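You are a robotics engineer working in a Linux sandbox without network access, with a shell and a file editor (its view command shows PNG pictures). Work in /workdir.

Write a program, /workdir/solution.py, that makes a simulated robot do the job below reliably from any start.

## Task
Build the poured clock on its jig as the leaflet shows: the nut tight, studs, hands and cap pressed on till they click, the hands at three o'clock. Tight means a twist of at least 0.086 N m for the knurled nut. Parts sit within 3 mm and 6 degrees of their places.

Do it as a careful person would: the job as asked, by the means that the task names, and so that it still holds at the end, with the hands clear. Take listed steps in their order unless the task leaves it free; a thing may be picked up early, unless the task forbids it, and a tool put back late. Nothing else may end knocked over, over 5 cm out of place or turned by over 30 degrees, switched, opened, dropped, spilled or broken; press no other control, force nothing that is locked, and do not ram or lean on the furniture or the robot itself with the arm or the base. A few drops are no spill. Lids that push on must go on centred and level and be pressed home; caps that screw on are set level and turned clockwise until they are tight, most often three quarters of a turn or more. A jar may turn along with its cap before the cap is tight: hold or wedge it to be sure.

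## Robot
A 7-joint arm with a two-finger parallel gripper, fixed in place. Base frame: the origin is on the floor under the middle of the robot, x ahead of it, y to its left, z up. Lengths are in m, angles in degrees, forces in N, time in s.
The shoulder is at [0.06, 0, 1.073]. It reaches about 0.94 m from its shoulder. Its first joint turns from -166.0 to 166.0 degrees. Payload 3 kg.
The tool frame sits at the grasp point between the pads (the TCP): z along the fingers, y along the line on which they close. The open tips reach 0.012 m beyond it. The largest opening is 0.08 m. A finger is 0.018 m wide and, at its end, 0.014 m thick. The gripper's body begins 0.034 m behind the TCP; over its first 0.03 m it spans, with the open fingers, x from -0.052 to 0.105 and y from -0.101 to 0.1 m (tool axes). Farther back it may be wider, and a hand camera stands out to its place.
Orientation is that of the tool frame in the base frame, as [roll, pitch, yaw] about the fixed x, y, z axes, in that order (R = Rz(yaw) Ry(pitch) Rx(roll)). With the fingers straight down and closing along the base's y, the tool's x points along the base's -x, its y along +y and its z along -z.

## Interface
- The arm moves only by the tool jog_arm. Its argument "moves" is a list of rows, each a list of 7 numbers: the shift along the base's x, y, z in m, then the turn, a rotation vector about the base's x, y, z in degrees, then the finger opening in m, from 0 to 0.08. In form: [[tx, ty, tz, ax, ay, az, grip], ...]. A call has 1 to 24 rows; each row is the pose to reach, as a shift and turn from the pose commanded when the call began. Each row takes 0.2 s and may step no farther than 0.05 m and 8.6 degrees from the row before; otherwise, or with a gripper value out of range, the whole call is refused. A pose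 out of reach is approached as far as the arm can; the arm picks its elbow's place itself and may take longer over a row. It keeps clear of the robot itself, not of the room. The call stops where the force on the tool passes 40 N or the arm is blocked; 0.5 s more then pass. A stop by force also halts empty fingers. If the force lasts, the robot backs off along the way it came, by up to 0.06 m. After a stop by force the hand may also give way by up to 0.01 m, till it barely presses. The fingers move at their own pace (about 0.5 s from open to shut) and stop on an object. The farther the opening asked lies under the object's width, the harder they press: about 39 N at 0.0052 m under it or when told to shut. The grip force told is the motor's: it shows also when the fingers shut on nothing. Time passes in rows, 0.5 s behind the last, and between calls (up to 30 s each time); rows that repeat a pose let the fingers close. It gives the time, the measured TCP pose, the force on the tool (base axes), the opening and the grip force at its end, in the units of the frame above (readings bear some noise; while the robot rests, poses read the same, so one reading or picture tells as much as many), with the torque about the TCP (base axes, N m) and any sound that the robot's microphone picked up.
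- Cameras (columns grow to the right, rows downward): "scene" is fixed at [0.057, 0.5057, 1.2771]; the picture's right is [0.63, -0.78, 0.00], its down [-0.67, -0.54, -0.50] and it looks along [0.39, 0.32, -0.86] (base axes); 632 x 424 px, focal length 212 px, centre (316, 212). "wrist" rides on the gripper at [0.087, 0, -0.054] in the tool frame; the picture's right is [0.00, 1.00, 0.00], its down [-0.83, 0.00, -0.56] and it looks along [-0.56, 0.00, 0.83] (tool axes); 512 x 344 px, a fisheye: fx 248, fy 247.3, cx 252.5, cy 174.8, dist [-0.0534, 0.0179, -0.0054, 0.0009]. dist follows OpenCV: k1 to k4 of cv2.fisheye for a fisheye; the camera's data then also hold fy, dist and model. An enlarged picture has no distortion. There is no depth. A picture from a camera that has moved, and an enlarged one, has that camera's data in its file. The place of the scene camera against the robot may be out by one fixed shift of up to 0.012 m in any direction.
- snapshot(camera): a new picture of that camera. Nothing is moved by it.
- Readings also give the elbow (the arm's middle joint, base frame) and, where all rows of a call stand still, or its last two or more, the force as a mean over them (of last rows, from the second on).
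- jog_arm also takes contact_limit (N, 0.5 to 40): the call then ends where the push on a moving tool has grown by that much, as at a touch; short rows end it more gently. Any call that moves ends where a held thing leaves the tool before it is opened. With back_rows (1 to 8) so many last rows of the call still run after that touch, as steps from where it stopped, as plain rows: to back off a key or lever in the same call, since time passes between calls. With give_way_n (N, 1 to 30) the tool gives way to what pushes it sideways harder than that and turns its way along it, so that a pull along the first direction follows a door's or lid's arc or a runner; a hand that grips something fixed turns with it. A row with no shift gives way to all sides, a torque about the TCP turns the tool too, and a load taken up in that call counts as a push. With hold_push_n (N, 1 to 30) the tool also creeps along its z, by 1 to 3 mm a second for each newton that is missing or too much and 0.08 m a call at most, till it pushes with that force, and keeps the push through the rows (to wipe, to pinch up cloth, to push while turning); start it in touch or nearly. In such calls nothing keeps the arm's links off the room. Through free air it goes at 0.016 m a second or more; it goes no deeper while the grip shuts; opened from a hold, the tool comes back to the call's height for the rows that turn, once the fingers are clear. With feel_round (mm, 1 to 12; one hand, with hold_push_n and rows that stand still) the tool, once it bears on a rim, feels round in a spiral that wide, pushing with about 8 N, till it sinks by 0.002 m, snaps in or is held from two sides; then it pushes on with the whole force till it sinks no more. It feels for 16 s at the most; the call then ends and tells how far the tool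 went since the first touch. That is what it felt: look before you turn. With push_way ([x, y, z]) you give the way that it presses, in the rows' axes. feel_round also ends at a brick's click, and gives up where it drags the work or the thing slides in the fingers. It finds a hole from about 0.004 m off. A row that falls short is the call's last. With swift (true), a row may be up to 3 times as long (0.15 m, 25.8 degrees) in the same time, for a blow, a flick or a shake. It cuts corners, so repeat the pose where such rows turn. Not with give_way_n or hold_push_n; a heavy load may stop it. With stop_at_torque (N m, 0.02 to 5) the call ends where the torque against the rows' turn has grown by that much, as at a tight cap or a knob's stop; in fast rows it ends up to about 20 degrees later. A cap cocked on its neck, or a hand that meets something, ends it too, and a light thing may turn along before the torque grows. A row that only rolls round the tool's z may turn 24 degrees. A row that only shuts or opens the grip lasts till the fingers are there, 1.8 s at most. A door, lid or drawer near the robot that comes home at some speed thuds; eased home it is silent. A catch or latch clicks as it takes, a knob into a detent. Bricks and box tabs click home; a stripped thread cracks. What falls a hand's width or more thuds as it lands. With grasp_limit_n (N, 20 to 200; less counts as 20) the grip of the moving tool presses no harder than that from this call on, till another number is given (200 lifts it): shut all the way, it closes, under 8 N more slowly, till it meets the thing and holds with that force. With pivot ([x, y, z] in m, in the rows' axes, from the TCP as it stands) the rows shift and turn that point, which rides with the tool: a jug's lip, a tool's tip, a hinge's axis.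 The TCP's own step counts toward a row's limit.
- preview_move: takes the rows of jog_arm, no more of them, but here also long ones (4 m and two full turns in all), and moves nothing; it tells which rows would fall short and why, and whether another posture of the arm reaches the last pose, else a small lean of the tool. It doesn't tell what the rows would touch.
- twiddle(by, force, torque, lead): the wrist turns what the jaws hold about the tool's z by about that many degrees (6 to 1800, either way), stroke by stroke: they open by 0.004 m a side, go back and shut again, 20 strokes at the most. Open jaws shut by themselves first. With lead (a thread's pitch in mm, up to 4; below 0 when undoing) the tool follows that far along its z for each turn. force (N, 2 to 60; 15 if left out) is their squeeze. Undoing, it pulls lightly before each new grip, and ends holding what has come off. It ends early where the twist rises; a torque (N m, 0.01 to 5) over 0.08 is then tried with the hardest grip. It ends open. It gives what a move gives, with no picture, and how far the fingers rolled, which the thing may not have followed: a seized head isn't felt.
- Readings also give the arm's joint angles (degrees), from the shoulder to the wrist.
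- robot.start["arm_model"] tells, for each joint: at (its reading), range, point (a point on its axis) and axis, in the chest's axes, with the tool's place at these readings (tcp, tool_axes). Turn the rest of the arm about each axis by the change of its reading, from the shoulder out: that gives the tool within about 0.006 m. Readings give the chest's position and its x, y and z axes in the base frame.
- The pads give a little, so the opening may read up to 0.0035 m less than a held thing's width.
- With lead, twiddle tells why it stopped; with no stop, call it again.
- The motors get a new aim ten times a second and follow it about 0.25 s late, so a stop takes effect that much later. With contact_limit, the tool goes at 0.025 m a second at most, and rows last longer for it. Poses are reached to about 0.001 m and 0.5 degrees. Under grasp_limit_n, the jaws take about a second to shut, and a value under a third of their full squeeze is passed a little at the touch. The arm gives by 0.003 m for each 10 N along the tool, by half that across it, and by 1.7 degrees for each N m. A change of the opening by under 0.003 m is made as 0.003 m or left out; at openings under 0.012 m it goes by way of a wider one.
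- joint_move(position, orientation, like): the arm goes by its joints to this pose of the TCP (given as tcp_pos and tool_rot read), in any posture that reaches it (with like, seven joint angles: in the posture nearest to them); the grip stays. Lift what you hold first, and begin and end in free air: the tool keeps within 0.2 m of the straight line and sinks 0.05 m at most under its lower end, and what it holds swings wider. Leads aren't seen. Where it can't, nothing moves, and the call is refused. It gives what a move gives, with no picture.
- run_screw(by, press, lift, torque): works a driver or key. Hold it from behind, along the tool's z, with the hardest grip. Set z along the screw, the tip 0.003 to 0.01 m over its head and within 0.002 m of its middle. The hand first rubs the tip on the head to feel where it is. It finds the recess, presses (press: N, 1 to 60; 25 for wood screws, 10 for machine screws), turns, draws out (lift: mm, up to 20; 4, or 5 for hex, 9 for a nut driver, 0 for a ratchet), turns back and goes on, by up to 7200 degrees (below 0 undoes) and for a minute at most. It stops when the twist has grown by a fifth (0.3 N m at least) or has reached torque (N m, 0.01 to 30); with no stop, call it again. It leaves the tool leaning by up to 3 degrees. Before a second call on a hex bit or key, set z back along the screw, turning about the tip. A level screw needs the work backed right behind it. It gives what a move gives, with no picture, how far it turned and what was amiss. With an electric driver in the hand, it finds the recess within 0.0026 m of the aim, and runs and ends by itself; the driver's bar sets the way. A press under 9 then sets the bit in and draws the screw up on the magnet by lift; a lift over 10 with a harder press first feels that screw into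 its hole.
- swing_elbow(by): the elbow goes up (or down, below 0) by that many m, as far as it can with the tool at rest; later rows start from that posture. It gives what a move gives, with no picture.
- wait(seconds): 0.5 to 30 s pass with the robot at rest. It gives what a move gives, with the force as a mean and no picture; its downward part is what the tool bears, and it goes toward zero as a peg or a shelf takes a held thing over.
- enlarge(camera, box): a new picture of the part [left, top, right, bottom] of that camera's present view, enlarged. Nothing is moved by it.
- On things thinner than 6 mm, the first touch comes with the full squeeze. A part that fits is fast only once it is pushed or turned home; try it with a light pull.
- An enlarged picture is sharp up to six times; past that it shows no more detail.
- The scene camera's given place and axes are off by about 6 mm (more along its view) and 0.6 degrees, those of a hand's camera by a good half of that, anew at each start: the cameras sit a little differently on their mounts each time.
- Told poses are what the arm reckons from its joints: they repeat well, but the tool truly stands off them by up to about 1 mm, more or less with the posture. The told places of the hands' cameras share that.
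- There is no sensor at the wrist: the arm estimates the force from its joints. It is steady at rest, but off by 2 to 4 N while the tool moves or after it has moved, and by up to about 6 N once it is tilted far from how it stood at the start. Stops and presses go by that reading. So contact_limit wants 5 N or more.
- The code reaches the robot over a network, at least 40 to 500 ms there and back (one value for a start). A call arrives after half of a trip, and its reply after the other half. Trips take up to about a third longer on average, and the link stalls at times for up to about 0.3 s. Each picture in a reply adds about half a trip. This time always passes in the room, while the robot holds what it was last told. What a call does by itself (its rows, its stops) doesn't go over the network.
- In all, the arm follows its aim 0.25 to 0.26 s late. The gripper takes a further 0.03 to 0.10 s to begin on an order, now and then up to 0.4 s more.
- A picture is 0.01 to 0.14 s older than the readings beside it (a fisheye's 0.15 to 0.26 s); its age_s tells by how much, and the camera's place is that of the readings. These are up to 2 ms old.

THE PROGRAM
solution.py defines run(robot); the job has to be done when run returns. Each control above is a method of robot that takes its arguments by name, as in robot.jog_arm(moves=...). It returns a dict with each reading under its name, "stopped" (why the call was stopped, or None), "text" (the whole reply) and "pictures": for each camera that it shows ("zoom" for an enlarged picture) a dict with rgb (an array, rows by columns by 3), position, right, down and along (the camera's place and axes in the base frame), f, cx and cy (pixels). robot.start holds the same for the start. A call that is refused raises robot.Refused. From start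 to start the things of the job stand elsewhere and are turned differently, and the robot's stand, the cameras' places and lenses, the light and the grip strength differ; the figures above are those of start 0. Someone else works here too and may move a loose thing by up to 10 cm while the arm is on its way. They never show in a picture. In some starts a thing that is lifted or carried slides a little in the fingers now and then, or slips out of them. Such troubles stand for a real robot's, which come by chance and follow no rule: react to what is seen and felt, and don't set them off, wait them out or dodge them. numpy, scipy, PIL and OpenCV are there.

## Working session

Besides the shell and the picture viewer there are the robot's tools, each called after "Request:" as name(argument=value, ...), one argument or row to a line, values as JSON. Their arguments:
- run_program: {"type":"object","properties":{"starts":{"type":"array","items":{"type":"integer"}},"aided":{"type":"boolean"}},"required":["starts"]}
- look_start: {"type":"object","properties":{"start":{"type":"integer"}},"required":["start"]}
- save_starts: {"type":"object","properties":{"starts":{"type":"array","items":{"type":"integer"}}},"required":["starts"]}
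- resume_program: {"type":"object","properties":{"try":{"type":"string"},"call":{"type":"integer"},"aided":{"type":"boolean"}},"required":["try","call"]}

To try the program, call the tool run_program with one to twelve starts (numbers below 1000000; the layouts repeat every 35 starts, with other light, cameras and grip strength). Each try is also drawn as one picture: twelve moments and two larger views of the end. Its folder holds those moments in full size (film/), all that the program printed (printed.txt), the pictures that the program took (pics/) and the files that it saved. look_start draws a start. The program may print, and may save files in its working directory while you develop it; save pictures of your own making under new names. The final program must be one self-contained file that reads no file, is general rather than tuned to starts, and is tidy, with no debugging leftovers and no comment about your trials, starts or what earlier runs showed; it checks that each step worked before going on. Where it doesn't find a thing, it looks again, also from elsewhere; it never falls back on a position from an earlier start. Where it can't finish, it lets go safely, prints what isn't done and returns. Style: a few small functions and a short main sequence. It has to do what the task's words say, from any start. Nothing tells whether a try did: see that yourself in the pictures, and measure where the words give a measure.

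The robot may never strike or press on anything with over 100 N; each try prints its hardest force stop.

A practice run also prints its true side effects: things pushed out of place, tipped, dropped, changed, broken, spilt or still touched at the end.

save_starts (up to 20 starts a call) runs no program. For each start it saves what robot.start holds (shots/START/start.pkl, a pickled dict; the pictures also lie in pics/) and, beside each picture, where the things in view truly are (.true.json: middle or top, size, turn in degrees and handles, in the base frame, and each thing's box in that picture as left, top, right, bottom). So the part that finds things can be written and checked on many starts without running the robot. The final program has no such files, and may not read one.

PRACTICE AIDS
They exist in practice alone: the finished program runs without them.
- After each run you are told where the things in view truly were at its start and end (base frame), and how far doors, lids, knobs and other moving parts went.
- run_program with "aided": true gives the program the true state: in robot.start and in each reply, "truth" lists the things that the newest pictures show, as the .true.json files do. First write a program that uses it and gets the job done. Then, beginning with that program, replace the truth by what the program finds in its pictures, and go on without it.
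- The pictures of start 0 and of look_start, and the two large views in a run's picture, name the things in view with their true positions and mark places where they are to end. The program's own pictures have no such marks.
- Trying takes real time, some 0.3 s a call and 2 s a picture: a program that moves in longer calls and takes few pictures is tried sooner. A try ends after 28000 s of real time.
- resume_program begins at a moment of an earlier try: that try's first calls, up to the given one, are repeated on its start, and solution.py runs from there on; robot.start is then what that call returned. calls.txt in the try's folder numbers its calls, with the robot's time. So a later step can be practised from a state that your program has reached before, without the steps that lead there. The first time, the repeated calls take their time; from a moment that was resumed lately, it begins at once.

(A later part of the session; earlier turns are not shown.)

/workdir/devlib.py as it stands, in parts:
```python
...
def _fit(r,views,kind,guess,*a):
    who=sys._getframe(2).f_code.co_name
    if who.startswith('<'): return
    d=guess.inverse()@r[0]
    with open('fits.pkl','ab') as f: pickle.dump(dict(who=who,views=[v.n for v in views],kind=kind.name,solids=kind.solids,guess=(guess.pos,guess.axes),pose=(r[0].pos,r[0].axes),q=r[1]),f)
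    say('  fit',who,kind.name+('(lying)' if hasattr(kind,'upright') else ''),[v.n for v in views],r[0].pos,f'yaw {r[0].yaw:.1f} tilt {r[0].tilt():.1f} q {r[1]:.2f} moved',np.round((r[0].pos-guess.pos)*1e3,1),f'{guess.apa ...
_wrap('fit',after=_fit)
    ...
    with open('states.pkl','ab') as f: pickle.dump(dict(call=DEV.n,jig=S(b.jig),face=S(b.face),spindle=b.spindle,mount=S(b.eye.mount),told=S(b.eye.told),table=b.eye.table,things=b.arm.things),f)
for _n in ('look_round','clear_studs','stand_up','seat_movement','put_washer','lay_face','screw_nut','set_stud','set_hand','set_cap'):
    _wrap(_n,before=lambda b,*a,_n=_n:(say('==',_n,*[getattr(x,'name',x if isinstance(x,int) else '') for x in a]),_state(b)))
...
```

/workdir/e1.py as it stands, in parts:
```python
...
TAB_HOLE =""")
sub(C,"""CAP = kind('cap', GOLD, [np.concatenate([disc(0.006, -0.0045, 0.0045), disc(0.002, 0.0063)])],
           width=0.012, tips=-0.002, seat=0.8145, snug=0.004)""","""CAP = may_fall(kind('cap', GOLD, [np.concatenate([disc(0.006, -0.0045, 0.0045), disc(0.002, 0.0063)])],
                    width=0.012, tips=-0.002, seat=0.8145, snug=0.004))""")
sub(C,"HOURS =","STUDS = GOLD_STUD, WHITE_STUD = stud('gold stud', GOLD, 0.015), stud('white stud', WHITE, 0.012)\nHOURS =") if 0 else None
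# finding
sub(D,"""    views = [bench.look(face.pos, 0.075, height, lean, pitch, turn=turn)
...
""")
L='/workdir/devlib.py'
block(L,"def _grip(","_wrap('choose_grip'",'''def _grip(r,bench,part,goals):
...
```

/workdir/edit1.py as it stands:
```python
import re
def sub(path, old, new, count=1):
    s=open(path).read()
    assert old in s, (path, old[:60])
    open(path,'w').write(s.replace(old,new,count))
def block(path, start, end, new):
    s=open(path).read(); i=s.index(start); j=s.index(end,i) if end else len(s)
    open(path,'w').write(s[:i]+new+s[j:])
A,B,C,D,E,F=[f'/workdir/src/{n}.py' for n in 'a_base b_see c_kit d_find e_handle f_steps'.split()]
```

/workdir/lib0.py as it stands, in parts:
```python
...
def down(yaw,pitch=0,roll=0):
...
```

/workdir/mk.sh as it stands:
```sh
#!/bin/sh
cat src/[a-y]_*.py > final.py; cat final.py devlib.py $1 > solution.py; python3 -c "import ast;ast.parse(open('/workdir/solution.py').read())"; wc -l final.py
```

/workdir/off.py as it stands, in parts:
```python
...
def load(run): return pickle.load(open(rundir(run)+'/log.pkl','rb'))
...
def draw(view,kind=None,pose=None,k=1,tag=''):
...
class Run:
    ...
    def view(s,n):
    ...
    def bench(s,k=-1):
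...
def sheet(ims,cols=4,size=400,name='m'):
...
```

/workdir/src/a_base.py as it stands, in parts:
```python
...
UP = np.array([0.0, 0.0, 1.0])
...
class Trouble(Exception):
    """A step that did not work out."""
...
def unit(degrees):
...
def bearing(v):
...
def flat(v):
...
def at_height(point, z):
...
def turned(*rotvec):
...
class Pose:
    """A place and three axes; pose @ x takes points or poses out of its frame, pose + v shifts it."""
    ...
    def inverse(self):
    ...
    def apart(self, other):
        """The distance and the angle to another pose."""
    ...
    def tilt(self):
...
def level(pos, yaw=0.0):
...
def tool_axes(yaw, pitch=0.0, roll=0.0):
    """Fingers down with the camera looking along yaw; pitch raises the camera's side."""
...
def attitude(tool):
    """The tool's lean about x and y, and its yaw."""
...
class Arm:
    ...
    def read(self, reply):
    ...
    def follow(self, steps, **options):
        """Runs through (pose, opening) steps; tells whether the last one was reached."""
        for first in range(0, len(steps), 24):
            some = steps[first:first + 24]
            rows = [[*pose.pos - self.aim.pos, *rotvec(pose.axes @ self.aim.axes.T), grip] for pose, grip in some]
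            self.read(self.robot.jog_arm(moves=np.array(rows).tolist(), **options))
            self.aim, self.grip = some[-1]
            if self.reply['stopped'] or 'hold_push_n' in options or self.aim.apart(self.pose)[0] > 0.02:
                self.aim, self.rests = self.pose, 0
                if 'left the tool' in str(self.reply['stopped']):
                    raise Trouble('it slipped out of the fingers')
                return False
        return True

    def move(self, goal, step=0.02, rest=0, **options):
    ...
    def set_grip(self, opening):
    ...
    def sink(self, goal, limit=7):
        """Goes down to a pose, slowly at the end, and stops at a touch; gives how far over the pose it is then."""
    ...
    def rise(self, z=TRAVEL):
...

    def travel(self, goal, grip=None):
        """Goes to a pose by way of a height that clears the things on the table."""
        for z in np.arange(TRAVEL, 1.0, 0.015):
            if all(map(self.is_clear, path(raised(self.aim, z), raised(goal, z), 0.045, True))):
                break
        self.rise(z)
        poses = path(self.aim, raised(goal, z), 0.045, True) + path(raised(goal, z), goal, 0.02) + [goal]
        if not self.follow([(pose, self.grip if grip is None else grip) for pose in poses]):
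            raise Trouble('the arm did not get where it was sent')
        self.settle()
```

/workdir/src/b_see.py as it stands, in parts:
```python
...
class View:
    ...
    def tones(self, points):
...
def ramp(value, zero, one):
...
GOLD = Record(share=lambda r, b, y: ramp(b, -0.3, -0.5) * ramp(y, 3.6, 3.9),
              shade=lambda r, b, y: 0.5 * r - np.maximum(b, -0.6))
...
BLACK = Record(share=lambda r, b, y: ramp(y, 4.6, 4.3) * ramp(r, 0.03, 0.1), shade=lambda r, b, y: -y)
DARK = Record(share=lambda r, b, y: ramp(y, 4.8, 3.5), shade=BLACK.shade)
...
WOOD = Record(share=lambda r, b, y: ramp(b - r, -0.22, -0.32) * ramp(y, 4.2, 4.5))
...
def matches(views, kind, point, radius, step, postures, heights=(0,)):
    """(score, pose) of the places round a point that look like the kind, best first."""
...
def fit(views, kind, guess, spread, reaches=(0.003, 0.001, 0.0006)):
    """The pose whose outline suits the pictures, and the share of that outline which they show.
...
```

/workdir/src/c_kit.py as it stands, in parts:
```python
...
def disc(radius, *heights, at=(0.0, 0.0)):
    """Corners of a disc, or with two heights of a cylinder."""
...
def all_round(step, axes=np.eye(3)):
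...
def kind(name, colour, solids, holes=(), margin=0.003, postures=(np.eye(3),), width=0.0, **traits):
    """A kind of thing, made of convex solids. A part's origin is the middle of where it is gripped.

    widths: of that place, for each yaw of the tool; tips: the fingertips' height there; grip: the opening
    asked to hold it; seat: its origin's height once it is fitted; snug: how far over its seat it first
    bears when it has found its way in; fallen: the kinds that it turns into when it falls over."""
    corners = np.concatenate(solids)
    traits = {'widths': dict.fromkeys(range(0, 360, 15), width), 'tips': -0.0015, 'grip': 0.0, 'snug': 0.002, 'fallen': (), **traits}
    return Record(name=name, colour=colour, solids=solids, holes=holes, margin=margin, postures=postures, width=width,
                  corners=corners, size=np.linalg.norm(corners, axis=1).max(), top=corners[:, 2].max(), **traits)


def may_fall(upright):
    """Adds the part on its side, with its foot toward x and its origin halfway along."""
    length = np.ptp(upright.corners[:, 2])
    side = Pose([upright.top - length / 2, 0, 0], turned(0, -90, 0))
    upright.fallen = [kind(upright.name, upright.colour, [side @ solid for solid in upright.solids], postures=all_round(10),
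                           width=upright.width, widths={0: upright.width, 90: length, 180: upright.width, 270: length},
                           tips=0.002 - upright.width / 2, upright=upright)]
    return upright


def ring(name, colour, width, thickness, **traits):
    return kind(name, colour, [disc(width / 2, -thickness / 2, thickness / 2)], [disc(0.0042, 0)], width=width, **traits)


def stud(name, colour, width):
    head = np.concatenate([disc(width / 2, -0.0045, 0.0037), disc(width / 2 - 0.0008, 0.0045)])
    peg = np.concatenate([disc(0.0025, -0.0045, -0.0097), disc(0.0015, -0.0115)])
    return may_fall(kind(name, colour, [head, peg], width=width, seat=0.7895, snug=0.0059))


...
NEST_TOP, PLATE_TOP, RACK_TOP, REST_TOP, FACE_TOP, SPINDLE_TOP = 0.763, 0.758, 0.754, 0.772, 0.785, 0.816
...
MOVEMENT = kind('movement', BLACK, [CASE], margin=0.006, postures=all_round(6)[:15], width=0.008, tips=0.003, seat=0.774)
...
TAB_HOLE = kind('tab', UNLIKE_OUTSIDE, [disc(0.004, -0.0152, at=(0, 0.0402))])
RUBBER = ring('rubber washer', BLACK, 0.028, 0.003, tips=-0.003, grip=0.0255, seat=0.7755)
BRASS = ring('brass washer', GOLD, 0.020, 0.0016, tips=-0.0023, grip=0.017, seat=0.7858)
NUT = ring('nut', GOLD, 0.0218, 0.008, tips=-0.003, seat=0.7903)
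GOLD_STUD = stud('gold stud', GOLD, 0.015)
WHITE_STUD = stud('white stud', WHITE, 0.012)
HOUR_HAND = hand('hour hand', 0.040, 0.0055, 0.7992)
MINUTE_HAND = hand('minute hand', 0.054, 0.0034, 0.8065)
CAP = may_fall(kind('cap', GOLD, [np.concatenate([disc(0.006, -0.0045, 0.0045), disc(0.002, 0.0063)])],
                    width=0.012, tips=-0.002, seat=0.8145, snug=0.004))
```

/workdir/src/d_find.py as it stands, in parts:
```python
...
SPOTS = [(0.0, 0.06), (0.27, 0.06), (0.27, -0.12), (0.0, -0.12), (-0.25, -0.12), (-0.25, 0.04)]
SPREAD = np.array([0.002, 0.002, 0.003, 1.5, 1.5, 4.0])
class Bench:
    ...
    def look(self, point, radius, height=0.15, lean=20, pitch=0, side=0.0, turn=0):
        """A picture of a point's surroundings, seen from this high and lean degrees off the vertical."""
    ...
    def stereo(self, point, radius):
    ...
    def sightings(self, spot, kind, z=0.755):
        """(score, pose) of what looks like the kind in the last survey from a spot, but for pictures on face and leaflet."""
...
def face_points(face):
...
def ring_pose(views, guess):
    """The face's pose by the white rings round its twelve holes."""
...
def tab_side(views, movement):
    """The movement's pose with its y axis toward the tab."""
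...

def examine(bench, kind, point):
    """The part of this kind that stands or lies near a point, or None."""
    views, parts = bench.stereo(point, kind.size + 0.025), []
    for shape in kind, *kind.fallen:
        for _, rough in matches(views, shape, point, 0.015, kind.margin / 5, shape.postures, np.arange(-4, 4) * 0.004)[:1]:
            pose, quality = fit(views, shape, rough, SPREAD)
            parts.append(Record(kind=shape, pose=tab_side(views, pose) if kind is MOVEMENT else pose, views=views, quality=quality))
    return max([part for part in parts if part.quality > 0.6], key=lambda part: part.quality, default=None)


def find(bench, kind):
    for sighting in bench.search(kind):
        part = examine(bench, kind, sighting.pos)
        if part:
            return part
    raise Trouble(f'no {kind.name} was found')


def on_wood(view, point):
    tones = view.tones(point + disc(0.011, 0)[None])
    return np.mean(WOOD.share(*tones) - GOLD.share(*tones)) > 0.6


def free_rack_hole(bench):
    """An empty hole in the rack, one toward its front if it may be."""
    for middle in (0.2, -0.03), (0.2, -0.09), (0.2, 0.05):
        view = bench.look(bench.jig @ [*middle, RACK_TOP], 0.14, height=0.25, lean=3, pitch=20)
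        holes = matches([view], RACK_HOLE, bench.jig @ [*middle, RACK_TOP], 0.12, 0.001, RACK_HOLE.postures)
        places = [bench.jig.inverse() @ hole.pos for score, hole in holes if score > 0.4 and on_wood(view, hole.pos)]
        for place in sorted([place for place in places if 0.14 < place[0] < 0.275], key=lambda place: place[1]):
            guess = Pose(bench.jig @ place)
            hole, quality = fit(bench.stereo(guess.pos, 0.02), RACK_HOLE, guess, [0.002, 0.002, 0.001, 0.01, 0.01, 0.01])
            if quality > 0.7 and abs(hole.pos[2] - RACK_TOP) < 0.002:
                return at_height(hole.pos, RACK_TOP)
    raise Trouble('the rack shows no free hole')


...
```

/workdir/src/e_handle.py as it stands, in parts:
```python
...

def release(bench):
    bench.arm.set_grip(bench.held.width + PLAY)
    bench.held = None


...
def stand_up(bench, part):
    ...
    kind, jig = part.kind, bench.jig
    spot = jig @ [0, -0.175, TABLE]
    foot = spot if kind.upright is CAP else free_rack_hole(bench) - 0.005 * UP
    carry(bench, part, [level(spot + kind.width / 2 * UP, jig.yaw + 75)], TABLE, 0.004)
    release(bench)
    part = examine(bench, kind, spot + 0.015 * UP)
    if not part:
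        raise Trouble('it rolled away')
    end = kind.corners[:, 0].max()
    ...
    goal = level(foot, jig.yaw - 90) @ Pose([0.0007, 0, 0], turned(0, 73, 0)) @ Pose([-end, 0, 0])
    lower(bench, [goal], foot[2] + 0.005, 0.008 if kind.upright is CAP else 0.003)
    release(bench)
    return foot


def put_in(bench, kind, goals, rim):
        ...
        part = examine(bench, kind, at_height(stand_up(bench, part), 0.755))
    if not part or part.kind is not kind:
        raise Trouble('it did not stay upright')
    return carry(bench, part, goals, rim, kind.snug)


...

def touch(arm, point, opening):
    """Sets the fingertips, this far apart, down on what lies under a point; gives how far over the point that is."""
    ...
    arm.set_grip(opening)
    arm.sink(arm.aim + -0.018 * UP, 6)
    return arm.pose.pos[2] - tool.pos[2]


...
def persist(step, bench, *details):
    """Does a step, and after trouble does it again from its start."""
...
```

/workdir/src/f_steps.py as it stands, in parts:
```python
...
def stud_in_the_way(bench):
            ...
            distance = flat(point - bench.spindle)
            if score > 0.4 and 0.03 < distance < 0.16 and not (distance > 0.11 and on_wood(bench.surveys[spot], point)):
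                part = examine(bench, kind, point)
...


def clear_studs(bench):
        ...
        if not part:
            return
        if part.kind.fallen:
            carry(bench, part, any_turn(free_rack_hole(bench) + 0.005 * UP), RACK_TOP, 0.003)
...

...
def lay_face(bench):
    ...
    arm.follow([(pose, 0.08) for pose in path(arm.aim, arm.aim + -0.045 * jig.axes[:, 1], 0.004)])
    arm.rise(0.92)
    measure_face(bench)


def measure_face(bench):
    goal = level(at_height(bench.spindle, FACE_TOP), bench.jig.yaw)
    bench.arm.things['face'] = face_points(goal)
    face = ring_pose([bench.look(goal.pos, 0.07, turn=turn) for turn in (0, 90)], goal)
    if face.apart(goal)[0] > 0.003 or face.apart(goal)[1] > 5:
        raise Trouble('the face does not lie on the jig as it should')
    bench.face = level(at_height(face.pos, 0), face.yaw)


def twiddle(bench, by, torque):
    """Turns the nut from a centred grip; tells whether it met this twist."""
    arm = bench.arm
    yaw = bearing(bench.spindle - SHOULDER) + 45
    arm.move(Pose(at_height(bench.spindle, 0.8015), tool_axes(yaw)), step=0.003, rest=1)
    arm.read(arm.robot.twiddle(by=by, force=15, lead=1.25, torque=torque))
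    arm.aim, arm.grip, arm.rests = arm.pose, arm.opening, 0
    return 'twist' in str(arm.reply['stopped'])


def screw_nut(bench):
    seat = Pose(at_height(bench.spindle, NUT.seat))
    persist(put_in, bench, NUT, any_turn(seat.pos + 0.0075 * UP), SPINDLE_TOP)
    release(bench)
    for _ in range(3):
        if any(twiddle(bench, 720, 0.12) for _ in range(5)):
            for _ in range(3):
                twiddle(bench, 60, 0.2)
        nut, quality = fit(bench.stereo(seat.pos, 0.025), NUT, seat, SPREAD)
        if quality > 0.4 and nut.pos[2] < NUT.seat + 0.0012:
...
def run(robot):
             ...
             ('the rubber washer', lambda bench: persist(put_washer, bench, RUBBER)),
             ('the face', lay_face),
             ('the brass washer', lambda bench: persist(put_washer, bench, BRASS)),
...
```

View /workdir/pics/m.png

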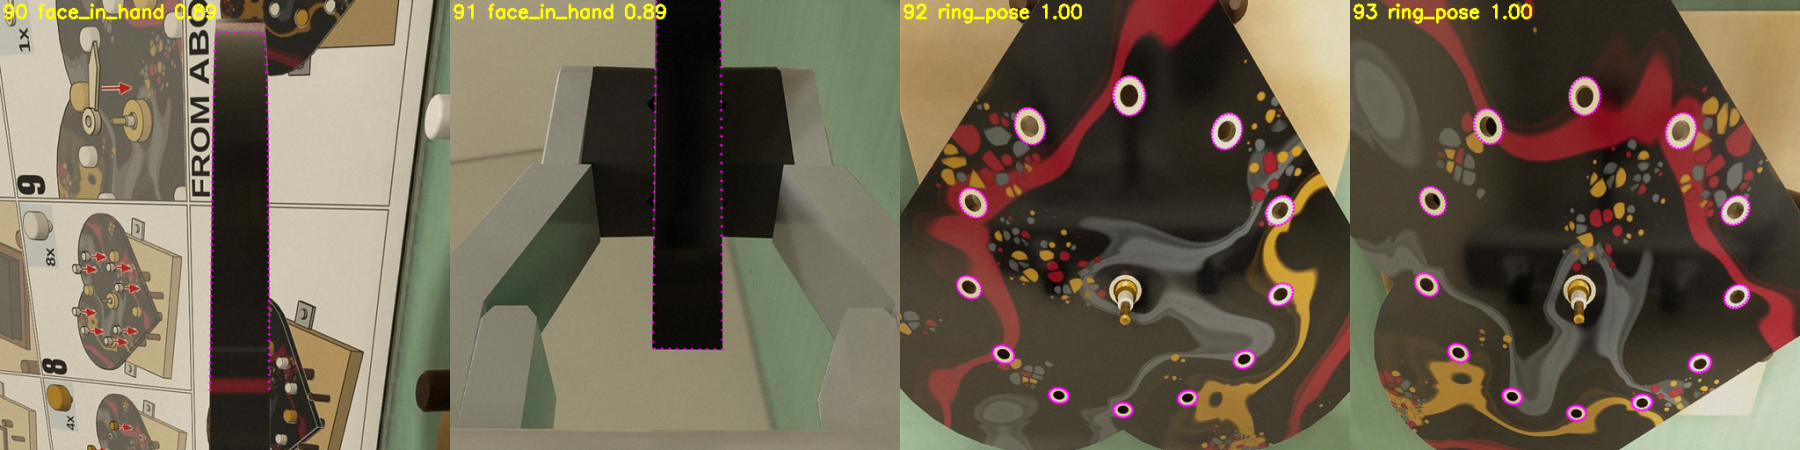

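```bash
cd /workdir && cat > t6.py <<'EOF'
exec(open('/workdir/off.py').read())
import json
for run in ('027_start0','027_start14','027_start5','027_start9'):
    R=Run(run); b=R.bench(1); print(run)
    T={}
    for spot,n in zip(SPOTS,range(2,8)):
        b.surveys[spot]=R.view(n)
        for x in b.surveys[spot].truth: T[(x['name'],tuple(np.round(x['centre'],2)))]=x
    for k in (RUBBER,BRASS,NUT,CAP,GOLD_STUD,WHITE_STUD,HOUR_HAND,MINUTE_HAND,MOVEMENT):
        good,bad=[],[]
        for spot in SPOTS:
            for a,p in b.sightings(spot,k):
                near=[x for x in T.values() if flat(np.array(x['centre'])-p.pos)<(0.03 if 'hand' in k.name else 0.018)]
                if any(all(w in x['name'] for w in k.name.split()) for x in near): good.append(round(a*100))
                else: bad.append((round(a*100),near[0]['name'][:6] if near else str(np.round((b.jig.inverse()@p.pos)[:2]*100).astype(int))))
        print('  ',k.name,sorted(good)[::-1],'| false',' '.join(f'{a}:{n}' for a,n in sorted(bad)[::-1][:6]))
EOF
python3 t6.py
```

```text
027_start0
   rubber washer [66] | false 40:[-9  0] 35:[ 33 -10] 34:[-2  3] 33:[7 3] 33:[2 3] 33:[-9  0]
   brass washer [72] | false 54:[ 33 -11] 36:gold h 36:gold h 36:gold h 36:gold h 35:gold h
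   nut [] | false 74:[ 33 -11] 73:brass  29:gold h 28:gold h 27:gold h 27:gold h
   cap [] | false 70:[ 39 -11] 59:gold h 59:gold h 58:gold h 58:gold h 57:gold h
   gold stud [89, 87, 86, 84, 83, 80, 79, 75] | false 81:[ 39 -11] 44:[ 33 -10] 35:[ 32 -11] 34:brass  32:brass  28:[ 34 -11]
   white stud [89, 88, 88, 84, 82, 82, 82, 81, 80, 80, 79, 79, 79, 79, 78, 76, 70] | false 76:[40 -4] 70:[40 -4] 62:[33 -6] 57:gold h 53:[33 -6] 51:[35 -6]
   hour hand [] | false 77:[33 -6] 72:[33 -6] 65:[40 -4] 60:[40 -4] 51:[40  1] 51:[40  1]
   minute hand [] | false 79:[40 -4] 77:[40 -4] 63:[33 -6] 58:[33 -6] 55:[40  0] 53:[40  0]
   movement [91] | false 41:[ 26 -26] 37:[-30 -26] 37:[-16 -26] 37:[  8 -26] 34:[-41 -26] 28:[ 4 -2]
027_start14
   rubber washer [72, 67] | false 35:[2 2] 35:[-2  2] 35:[-2  2] 33:clock  33:[2 2] 31:[-2 -2]
   brass washer [73, 69] | false 48:knurle 44:knurle 43:gold h 43:gold h 41:gold h 41:gold h
   nut [63, 60] | false 72:brass  66:brass  35:[39  1] 34:gold h 34:gold h 34:gold h
   cap [] | false 60:[38  1] 59:gold h 58:gold h 57:gold h 57:gold h 55:gold h
   gold stud [88, 87, 86, 86, 84, 74, 74, 72, 71] | false 71:[38  1] 56:[38  1] 41:knurle 39:brass  38:knurle 36:brass 
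   white stud [90, 88, 87, 87, 86, 86, 85, 84, 83, 82, 80, 77, 76, 66] | false 60:hour h 59:[39  9] 53:hour h 52:[-10  -1] 52:[-10  -1] 52:[-10   0]
   hour hand [79, 49] | false 66:minute 41:[ 10 -25] 40:[ 12 -24] 39:[ 13 -27] 35:white  35:white 
   minute hand [81, 56] | false 65:hour h 47:hour h 39:white  39:[ 10 -24] 37:white  37:[ 12 -28]
   movement [91] | false 41:[-30 -27] 39:[ 25 -27] 37:[ -9 -26] 33:[-22 -26] 31:[  8 -27] 29:[ -6 -27]
027_start5
   rubber washer [35, 33] | false 35:knurle 35:[2 2] 33:[2 3] 33:[12 -4] 33:[-2  2] 31:gold h
   brass washer [71] | false 53:knurle 52:gold h 49:gold h 48:gold h 47:gold h 44:gold h
   nut [71, 65] | false 76:brass  42:gold h 40:gold h 39:gold h 39:gold h 39:gold h
   cap [] | false 65:[ 38 -11] 58:gold h 57:gold h 56:gold h 56:gold h 55:gold h
   gold stud [82, 79, 79, 75, 75, 74, 72, 71, 69, 63] | false 78:[ 38 -11] 45:knurle 36:knurle 32:brass  30:knurle 29:brass 
   white stud [88, 87, 87, 86, 85, 83, 82, 81, 80, 75] | false 67:[39 -4] 63:[39 -4] 62:[32 -5] 61:[32 -5] 51:[9 0] 50:[34 -6]
   hour hand [] | false 79:[32 -5] 69:[32 -5] 64:[39 -4] 61:[39 -4] 51:[40  2] 51:[40  2]
   minute hand [] | false 82:[39 -4] 78:[39 -4] 64:[32 -5] 57:[40  0] 56:[40  0] 55:[32 -5]
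   movement [89] | false 41:[ 29 -26] 41:[ 11 -26] 38:[-30 -26] 35:rubber 30:[-41 -26] 28:[-23 -26]
027_start9
   rubber washer [54] | false 36:[2 3] 36:[2 3] 33:clock  33:[34 -6] 33:[-3  3] 32:[-2  3]
   brass washer [77] | false 52:[34 -6] 52:[34 -6] 48:gold h 36:gold h 36:gold h 36:gold h
   nut [] | false 75:brass  69:[34 -6] 63:[34 -6] 38:gold h 38:gold h 38:gold h
   cap [] | false 70:[40 -6] 61:[40 -6] 60:gold h 58:gold h 55:gold h 53:gold h
   gold stud [88, 85, 84, 83, 82, 66] | false 75:[40 -6] 74:[40 -6] 45:[34 -6] 37:[34 -6] 31:brass  30:brass 
   white stud [91, 91, 85, 85, 83, 82, 81, 81, 81, 80, 79, 78, 77] | false 74:[41  2] 62:[34 -1] 54:[41  2] 54:[-9  0] 53:[9 0] 53:[34 -1]
   hour hand [] | false 76:[34 -1] 62:[41  2] 60:[41  2] 58:[34 -1] 51:[40  7] 47:[38 -1]
   minute hand [] | false 77:[41  2] 75:[41  2] 63:[34 -1] 53:[40  5] 48:[34 -1] 45:[38 -1]
   movement [88] | false 41:[-31 -26] 40:[ 27 -26] 38:[  9 -26] 36:[-19 -26] 31:[ -3 -26] 29:[ -6 -26]
```

```bash
cd /workdir && cat > t7.py <<'EOF'
exec(open('/workdir/off.py').read())
R2=ring('rubber washer',Record(share=lambda r,b,y:ramp(y,4.7,4.0)*ramp(r,0.0,0.06)),0.028,0.003)
R3=ring('rubber washer',Record(share=lambda r,b,y:ramp(y,4.7,4.2)*ramp(b-r,-0.35,-0.25)*ramp(r,0.03,0.1)),0.028,0.003)
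R4=ring('rubber washer',DARK,0.028,0.003)
for run in ('027_start0','027_start14','027_start5','027_start9'):
    R=Run(run); b=R.bench(1)
    for spot,n in zip(SPOTS,range(2,8)): b.surveys[spot]=R.view(n)
    for k in (R2,R3,R4):
        s=sorted([(round(a*100),tuple(np.round((b.jig.inverse()@p.pos)[:2]*100).astype(int).tolist())) for spot in SPOTS for a,p in b.sightings(spot,k)])[::-1][:4]
        print(run,s)
    a,p=b.sightings(SPOTS[2],R3)[0]; v=b.surveys[SPOTS[2]]
    print('  tones',np.median(v.tones(p.pos+disc(.009,0)[None]),axis=(1,2)),np.median(v.tones(p.pos+disc(.017,0)[None]),axis=(1,2)))
ims=[]
for run,pt in (('025_start14',[0.402,0.531,.746]),('025_start5',[0.397,0.715,.746])):
    R=Run(run); b=R.bench(-1); pt=np.array(pt)
    for n,r in R.raw.items():
        if r['tag'].startswith('survey') and any(flat(np.array(x['centre'])-pt)<0.004 and x['tilt']>45 for x in r['truth']):
            v=R.view(n); out=[[ (round(a*100),p.pos.round(3),round(p.yaw)) for a,p in matches([v],k,at_height(pt,.755),.03,.001,k.postures)[:1]] for k in (WHITE_STUD,WHITE_STUD.fallen[0])]
            print(run,n,out,[x['yaw'] for x in r['truth'] if x['tilt']>45])
            if len(ims)<4 and out[0]: ims.append(draw(v))
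            if len(ims)>3 or n>330: break
sheet(ims,4,450)
EOF
python3 t7.py
```

```text
027_start0 [(66, (32, -16)), (33, (5, -20)), (31, (2, 3)), (31, (-2, 3))]
027_start0 [(75, (32, -16)), (40, (-13, -25)), (39, (-29, -25)), (35, (6, -17))]
027_start0 [(49, (32, -16))]
  tones [0.1838 0.1482 3.7874] [ 0.3627 -0.1839  4.8615]
027_start14 [(68, (32, -4)), (62, (32, -4)), (33, (2, 2)), (33, (-4, -19))]
027_start14 [(75, (32, -4)), (68, (32, -4)), (39, (-13, -25)), (38, (-29, -25))]
027_start14 [(43, (32, -4)), (37, (32, -4))]
  tones [0.2039 0.1201 4.0131] [ 0.327  -0.1536  5.1201]
027_start5 [(37, (31, -15)), (32, (2, 2)), (29, (3, -16)), (28, (1, -19))]
027_start5 [(67, (31, -15)), (39, (-13, -25)), (33, (1, -19)), (33, (-29, -25))]
027_start5 [(47, (31, -15)), (25, (-13, -25))]
  tones [0.226  0.0715 3.4076] [ 0.3616 -0.2563  4.4746]
027_start9 [(57, (34, -11)), (32, (2, 3)), (32, (2, 3)), (31, (-3, -14))]
027_start9 [(73, (34, -11)), (40, (-13, -25)), (38, (-30, -25)), (34, (-2, -17))]
027_start9 [(56, (34, -11))]
  tones [0.2051 0.1023 3.6007] [ 0.3625 -0.2006  4.6936]
025_start14 86 [[(66, array([0.408, 0.521, 0.755]), 0)], [(74, array([0.406, 0.525, 0.755]), 120)]] [-146.0]
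025_start14 119 [[], []] [-146.0]
025_start14 120 [[], []] [-146.0]
025_start14 127 [[], []] [-146.0]
025_start14 132 [[], []] [-146.0]
025_start5 68 [[], []] [-100.0]
025_start5 93 [[], []] [-100.0]
025_start5 117 [[], []] [-100.0]
025_start5 140 [[], []] [-100.0]
025_start5 141 [[], []] [-100.0]
025_start5 170 [[], []] [-100.0]
025_start5 203 [[], []] [-100.0]
025_start5 232 [[], []] [-100.0]
025_start5 265 [[], []] [-100.0]
025_start5 269 [[], []] [-100.0]
025_start5 276 [[], []] [-100.0]
025_start5 277 [[], []] [-100.0]
025_start5 278 [[], []] [-100.0]
025_start5 279 [[(74, array([0.398, 0.712, 0.755]), 0)], [(84, array([0.395, 0.713, 0.755]), 170)]] [-100.0]
025_start5 280 [[], []] [-100.0]
025_start5 281 [[(70, array([0.396, 0.714, 0.755]), 0)], [(73, array([0.392, 0.715, 0.755]), 170)]] [-100.0]
025_start5 282 [[(73, array([0.398, 0.712, 0.755]), 0)], [(87, array([0.395, 0.712, 0.755]), 170)]] [-100.0]
```

```bash
cd /workdir && python3 -c "
import pickle
s=pickle.load(open('shots/0/start.pkl','rb')); 
m=s['arm_model']; print(m.keys() if isinstance(m,dict) else type(m)); 
print([(j['at'],j['range']) for j in m['joints']] if 'joints' in m else m); print([k for k in s])"
cat > e2.py <<'EOF'
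from edit1 import *
sub(A,"""            if self.reply['stopped'] or 'hold_push_n' in options or self.aim.apart(self.pose)[0] > 0.02:
""","""            if self.reply['stopped'] or 'out of reach' in self.reply['text'] or 'hold_push_n' in options:
""")
sub(A,"    def travel(self",'''    def unwind(self):
        """Rolls the hand to the middle of the last joint's range."""
        roll = np.mean(self.robot.start['arm_model']['joints'][6]['range']) - self.reply['joint angles'][6]
        self.follow([(self.aim @ level((0, 0, 0), angle), self.grip) for angle in np.linspace(0, roll, int(abs(roll) / 8) + 2)])

    def travel(self''')
sub(B,"DARK =","SOOT = Record(share=lambda r, b, y: ramp(y, 4.7, 4.2) * ramp(b - r, -0.35, -0.25) * ramp(r, 0.03, 0.1), shade=BLACK.shade)\nDARK =")
sub(C,"ring('rubber washer', BLACK","ring('rubber washer', SOOT")
block(C,"def may_fall(","def ring(",'''def on_its_side(upright):
    """The kind fallen over, with its foot toward x and its origin halfway along."""
    length, width = np.ptp(upright.corners[:, 2]), upright.width
    side = Pose([upright.top - length / 2, 0, 0], turned(0, -90, 0))
    return kind(upright.name, upright.colour, [side @ solid for solid in upright.solids], postures=all_round(10),
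                width=width, widths={0: width, 90: length, 180: width, 270: length}, tips=0.002 - width / 2)


''')
sub(C,"may_fall(kind(name, colour, [head, peg], width=width, seat=0.7895, snug=0.0059))","kind(name, colour, [head, peg], width=width, seat=0.7895, snug=0.0059)")
block(C,"CAP = may_fall",None,'''CAP = kind('cap', GOLD, [np.concatenate([disc(0.006, -0.0045, 0.0045), disc(0.002, 0.0063)])],
           width=0.012, tips=-0.002, seat=0.8145, snug=0.004)
FALLEN = [on_its_side(upright) for upright in (GOLD_STUD, WHITE_STUD, CAP)]
PARTS = [MOVEMENT, RUBBER, BRASS, NUT, GOLD_STUD, WHITE_STUD, HOUR_HAND, MINUTE_HAND, CAP, *FALLEN]
''')
sub(C,"; fallen: the kinds that it turns into when it falls over.",".")
sub(C," 'fallen': (),","")
block(D,"def examine(","def find(bench",'''def examine(bench, kind, point):
    """The part that stands or lies near a point, if it is more like this kind than like any other."""
    views, parts = bench.stereo(point, kind.size + 0.025), []
    for shape in [shape for shape in PARTS if shape.colour is kind.colour]:
        for _, rough in matches(views, shape, point, 0.015, shape.margin / 5, shape.postures, np.arange(-4, 4) * 0.004)[:1]:
            pose, quality = fit(views, shape, rough, SPREAD)
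            parts.append(Record(kind=shape, pose=tab_side(views, pose) if kind is MOVEMENT else pose, views=views, quality=quality))
    part = max(parts, key=lambda part: part.quality, default=None)
    return part if part and part.quality > 0.6 and part.kind.name == kind.name else None


''')
block(D,"def on_wood(","def free_rack",'''def on_wood(view, point):
    return WOOD.share(*view.tones(point + disc(0.012, 0)[None])).mean() > 0.6


''')
sub(E,"foot = spot if kind.upright is CAP else","foot = spot if kind.name == 'cap' else")
sub(E,"0.008 if kind.upright is CAP else 0.003","0.008 if kind.name == 'cap' else 0.003")
sub(E,"""    if not part:
        raise Trouble('it rolled away')""","""    if not part or part.kind is not kind:
        raise Trouble('it rolled away')""")
sub(E,"def touch(arm, point, opening):","def touch(arm, point, opening, force=6):")
sub(E,"arm.sink(arm.aim + -0.018 * UP, 6)","arm.sink(arm.aim + -0.018 * UP, force)")
sub(F,"if score > 0.4 and 0.03","if score > 0.56 and 0.03")
sub(F,"if part.kind.fallen:","if part.kind is GOLD_STUD or part.kind is WHITE_STUD:")
sub(F,"""    arm.rise(0.92)
    measure_face(bench)
""","""    arm.rise(0.92)
""")
block(F,"def measure_face(","def screw_nut(",'''def measure_face(bench):
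    """Notes where the face lies on the jig, once it lies flat; where it is cocked, its high side is pressed down."""
    goal = level(at_height(bench.spindle, FACE_TOP), bench.jig.yaw)
    bench.arm.things['face'] = face_points(goal)
    for force in (6, 12, 20, None):
        face = ring_pose([bench.look(goal.pos, 0.07, turn=turn) for turn in (0, 90)], goal)
        bench.face = level(at_height(face.pos, 0), face.yaw)
        if flat(face.pos - goal.pos) < 0.003 and face.apart(goal)[1] < 6:
            if face.tilt() < 1 and face.pos[2] < FACE_TOP + 0.0015:
                return
            if force:
                touch(bench.arm, goal.pos - 0.04 * unit(bearing(face.axes[:, 2])), 0.0, force)
    raise Trouble('the face does not lie on the jig as it should')


def twiddle(bench, by, torque):
    """Turns the nut from a centred grip; tells whether it met this twist."""
    arm = bench.arm
    arm.move(Pose(at_height(bench.spindle, 0.8015), tool_axes(attitude(arm.aim)[2])), step=0.003, rest=1)
    reply = arm.robot.twiddle(by=by, force=15, lead=1.25, torque=torque)
    arm.read(reply)
    arm.aim, arm.grip, arm.rests = arm.pose, NUT.width + 0.012, 0
    arm.set_grip(arm.grip)
    arm.unwind()
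    return 'twist' in str(reply['stopped'])


''')
sub(F,"""    release(bench)
    for _ in range(3):
        if any(twiddle""","""    release(bench)
    for _ in range(3):
        bench.arm.unwind()
        if any(twiddle""")
sub(F,"('the face', lay_face),","('the face', lambda bench: persist(lay_face, bench)), ('seating the face', measure_face),")
L='/workdir/devlib.py'
sub(L,"hasattr(kind,'upright')","any(kind is k for k in FALLEN)")
sub(L,"    if who.startswith('<'): return\n","    if who.startswith('<') or (who=='examine' and r[1]<0.55): return\n")
sub(L,"'lay_face',","'lay_face','measure_face',")
EOF
python3 e2.py && ./mk.sh
```

```text
dict_keys(['at', 'range', 'point', 'axis', 'slides', 'tcp', 'tool_axes'])
{'at': [0.99, -24.04, 0.46, 140.41, 0.21, 63.71, 1.29], 'range': [[-164.0, 164.0], [-99.0, 99.0], [-164.0, 164.0], [6.0, 174.0], [-164.0, 164.0], [-33.0, 179.0], [-209.0, 119.0]], 'point': [[0.06, 0.0, 0.0], [0.06, 0.0, 0.0], [-0.0687, -0.0022, 0.2886], [0.0066, -0.0003, 0.3222], [0.3872, 0.0088, 0.2256], [0.3872, 0.0088, 0.2256], [0.475, 0.0108, 0.1184]], 'axis': [[0.0, 0.0, 1.0], [-0.0173, 0.9999, 0.0], [-0.4073, -0.007, 0.9133], [-0.0246, 0.9997, -0.0033], [0.8957, 0.0206, -0.4442], [-0.023, 0.9997, -0.0001], [-0.0014, -0.0001, -1.0]], 'slides': [False, False, False, False, False, False, False], 'tcp': [0.4749, 0.0108, 0.0184], 'tool_axes': [[-1.0, -0.0005, 0.0014], [-0.0005, 1.0, -0.0001], [-0.0014, -0.0001, -1.0]]}
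['stopped', 'text', 'time_s', 'tcp_pos', 'tool_rot', 'force', 'moment', 'opening', 'grip_force', 'joint angles', 'elbow', 'chest position', 'chest axes', 'pictures', 'arm_model']
1063 final.py
```

```bash
cd /workdir && sed -i "s/\['arm_model'\]\['joints'\]\[6\]\['range'\]/['arm_model']['range'][6]/" src/a_base.py && ./mk.sh
```

```text
1063 final.py
```

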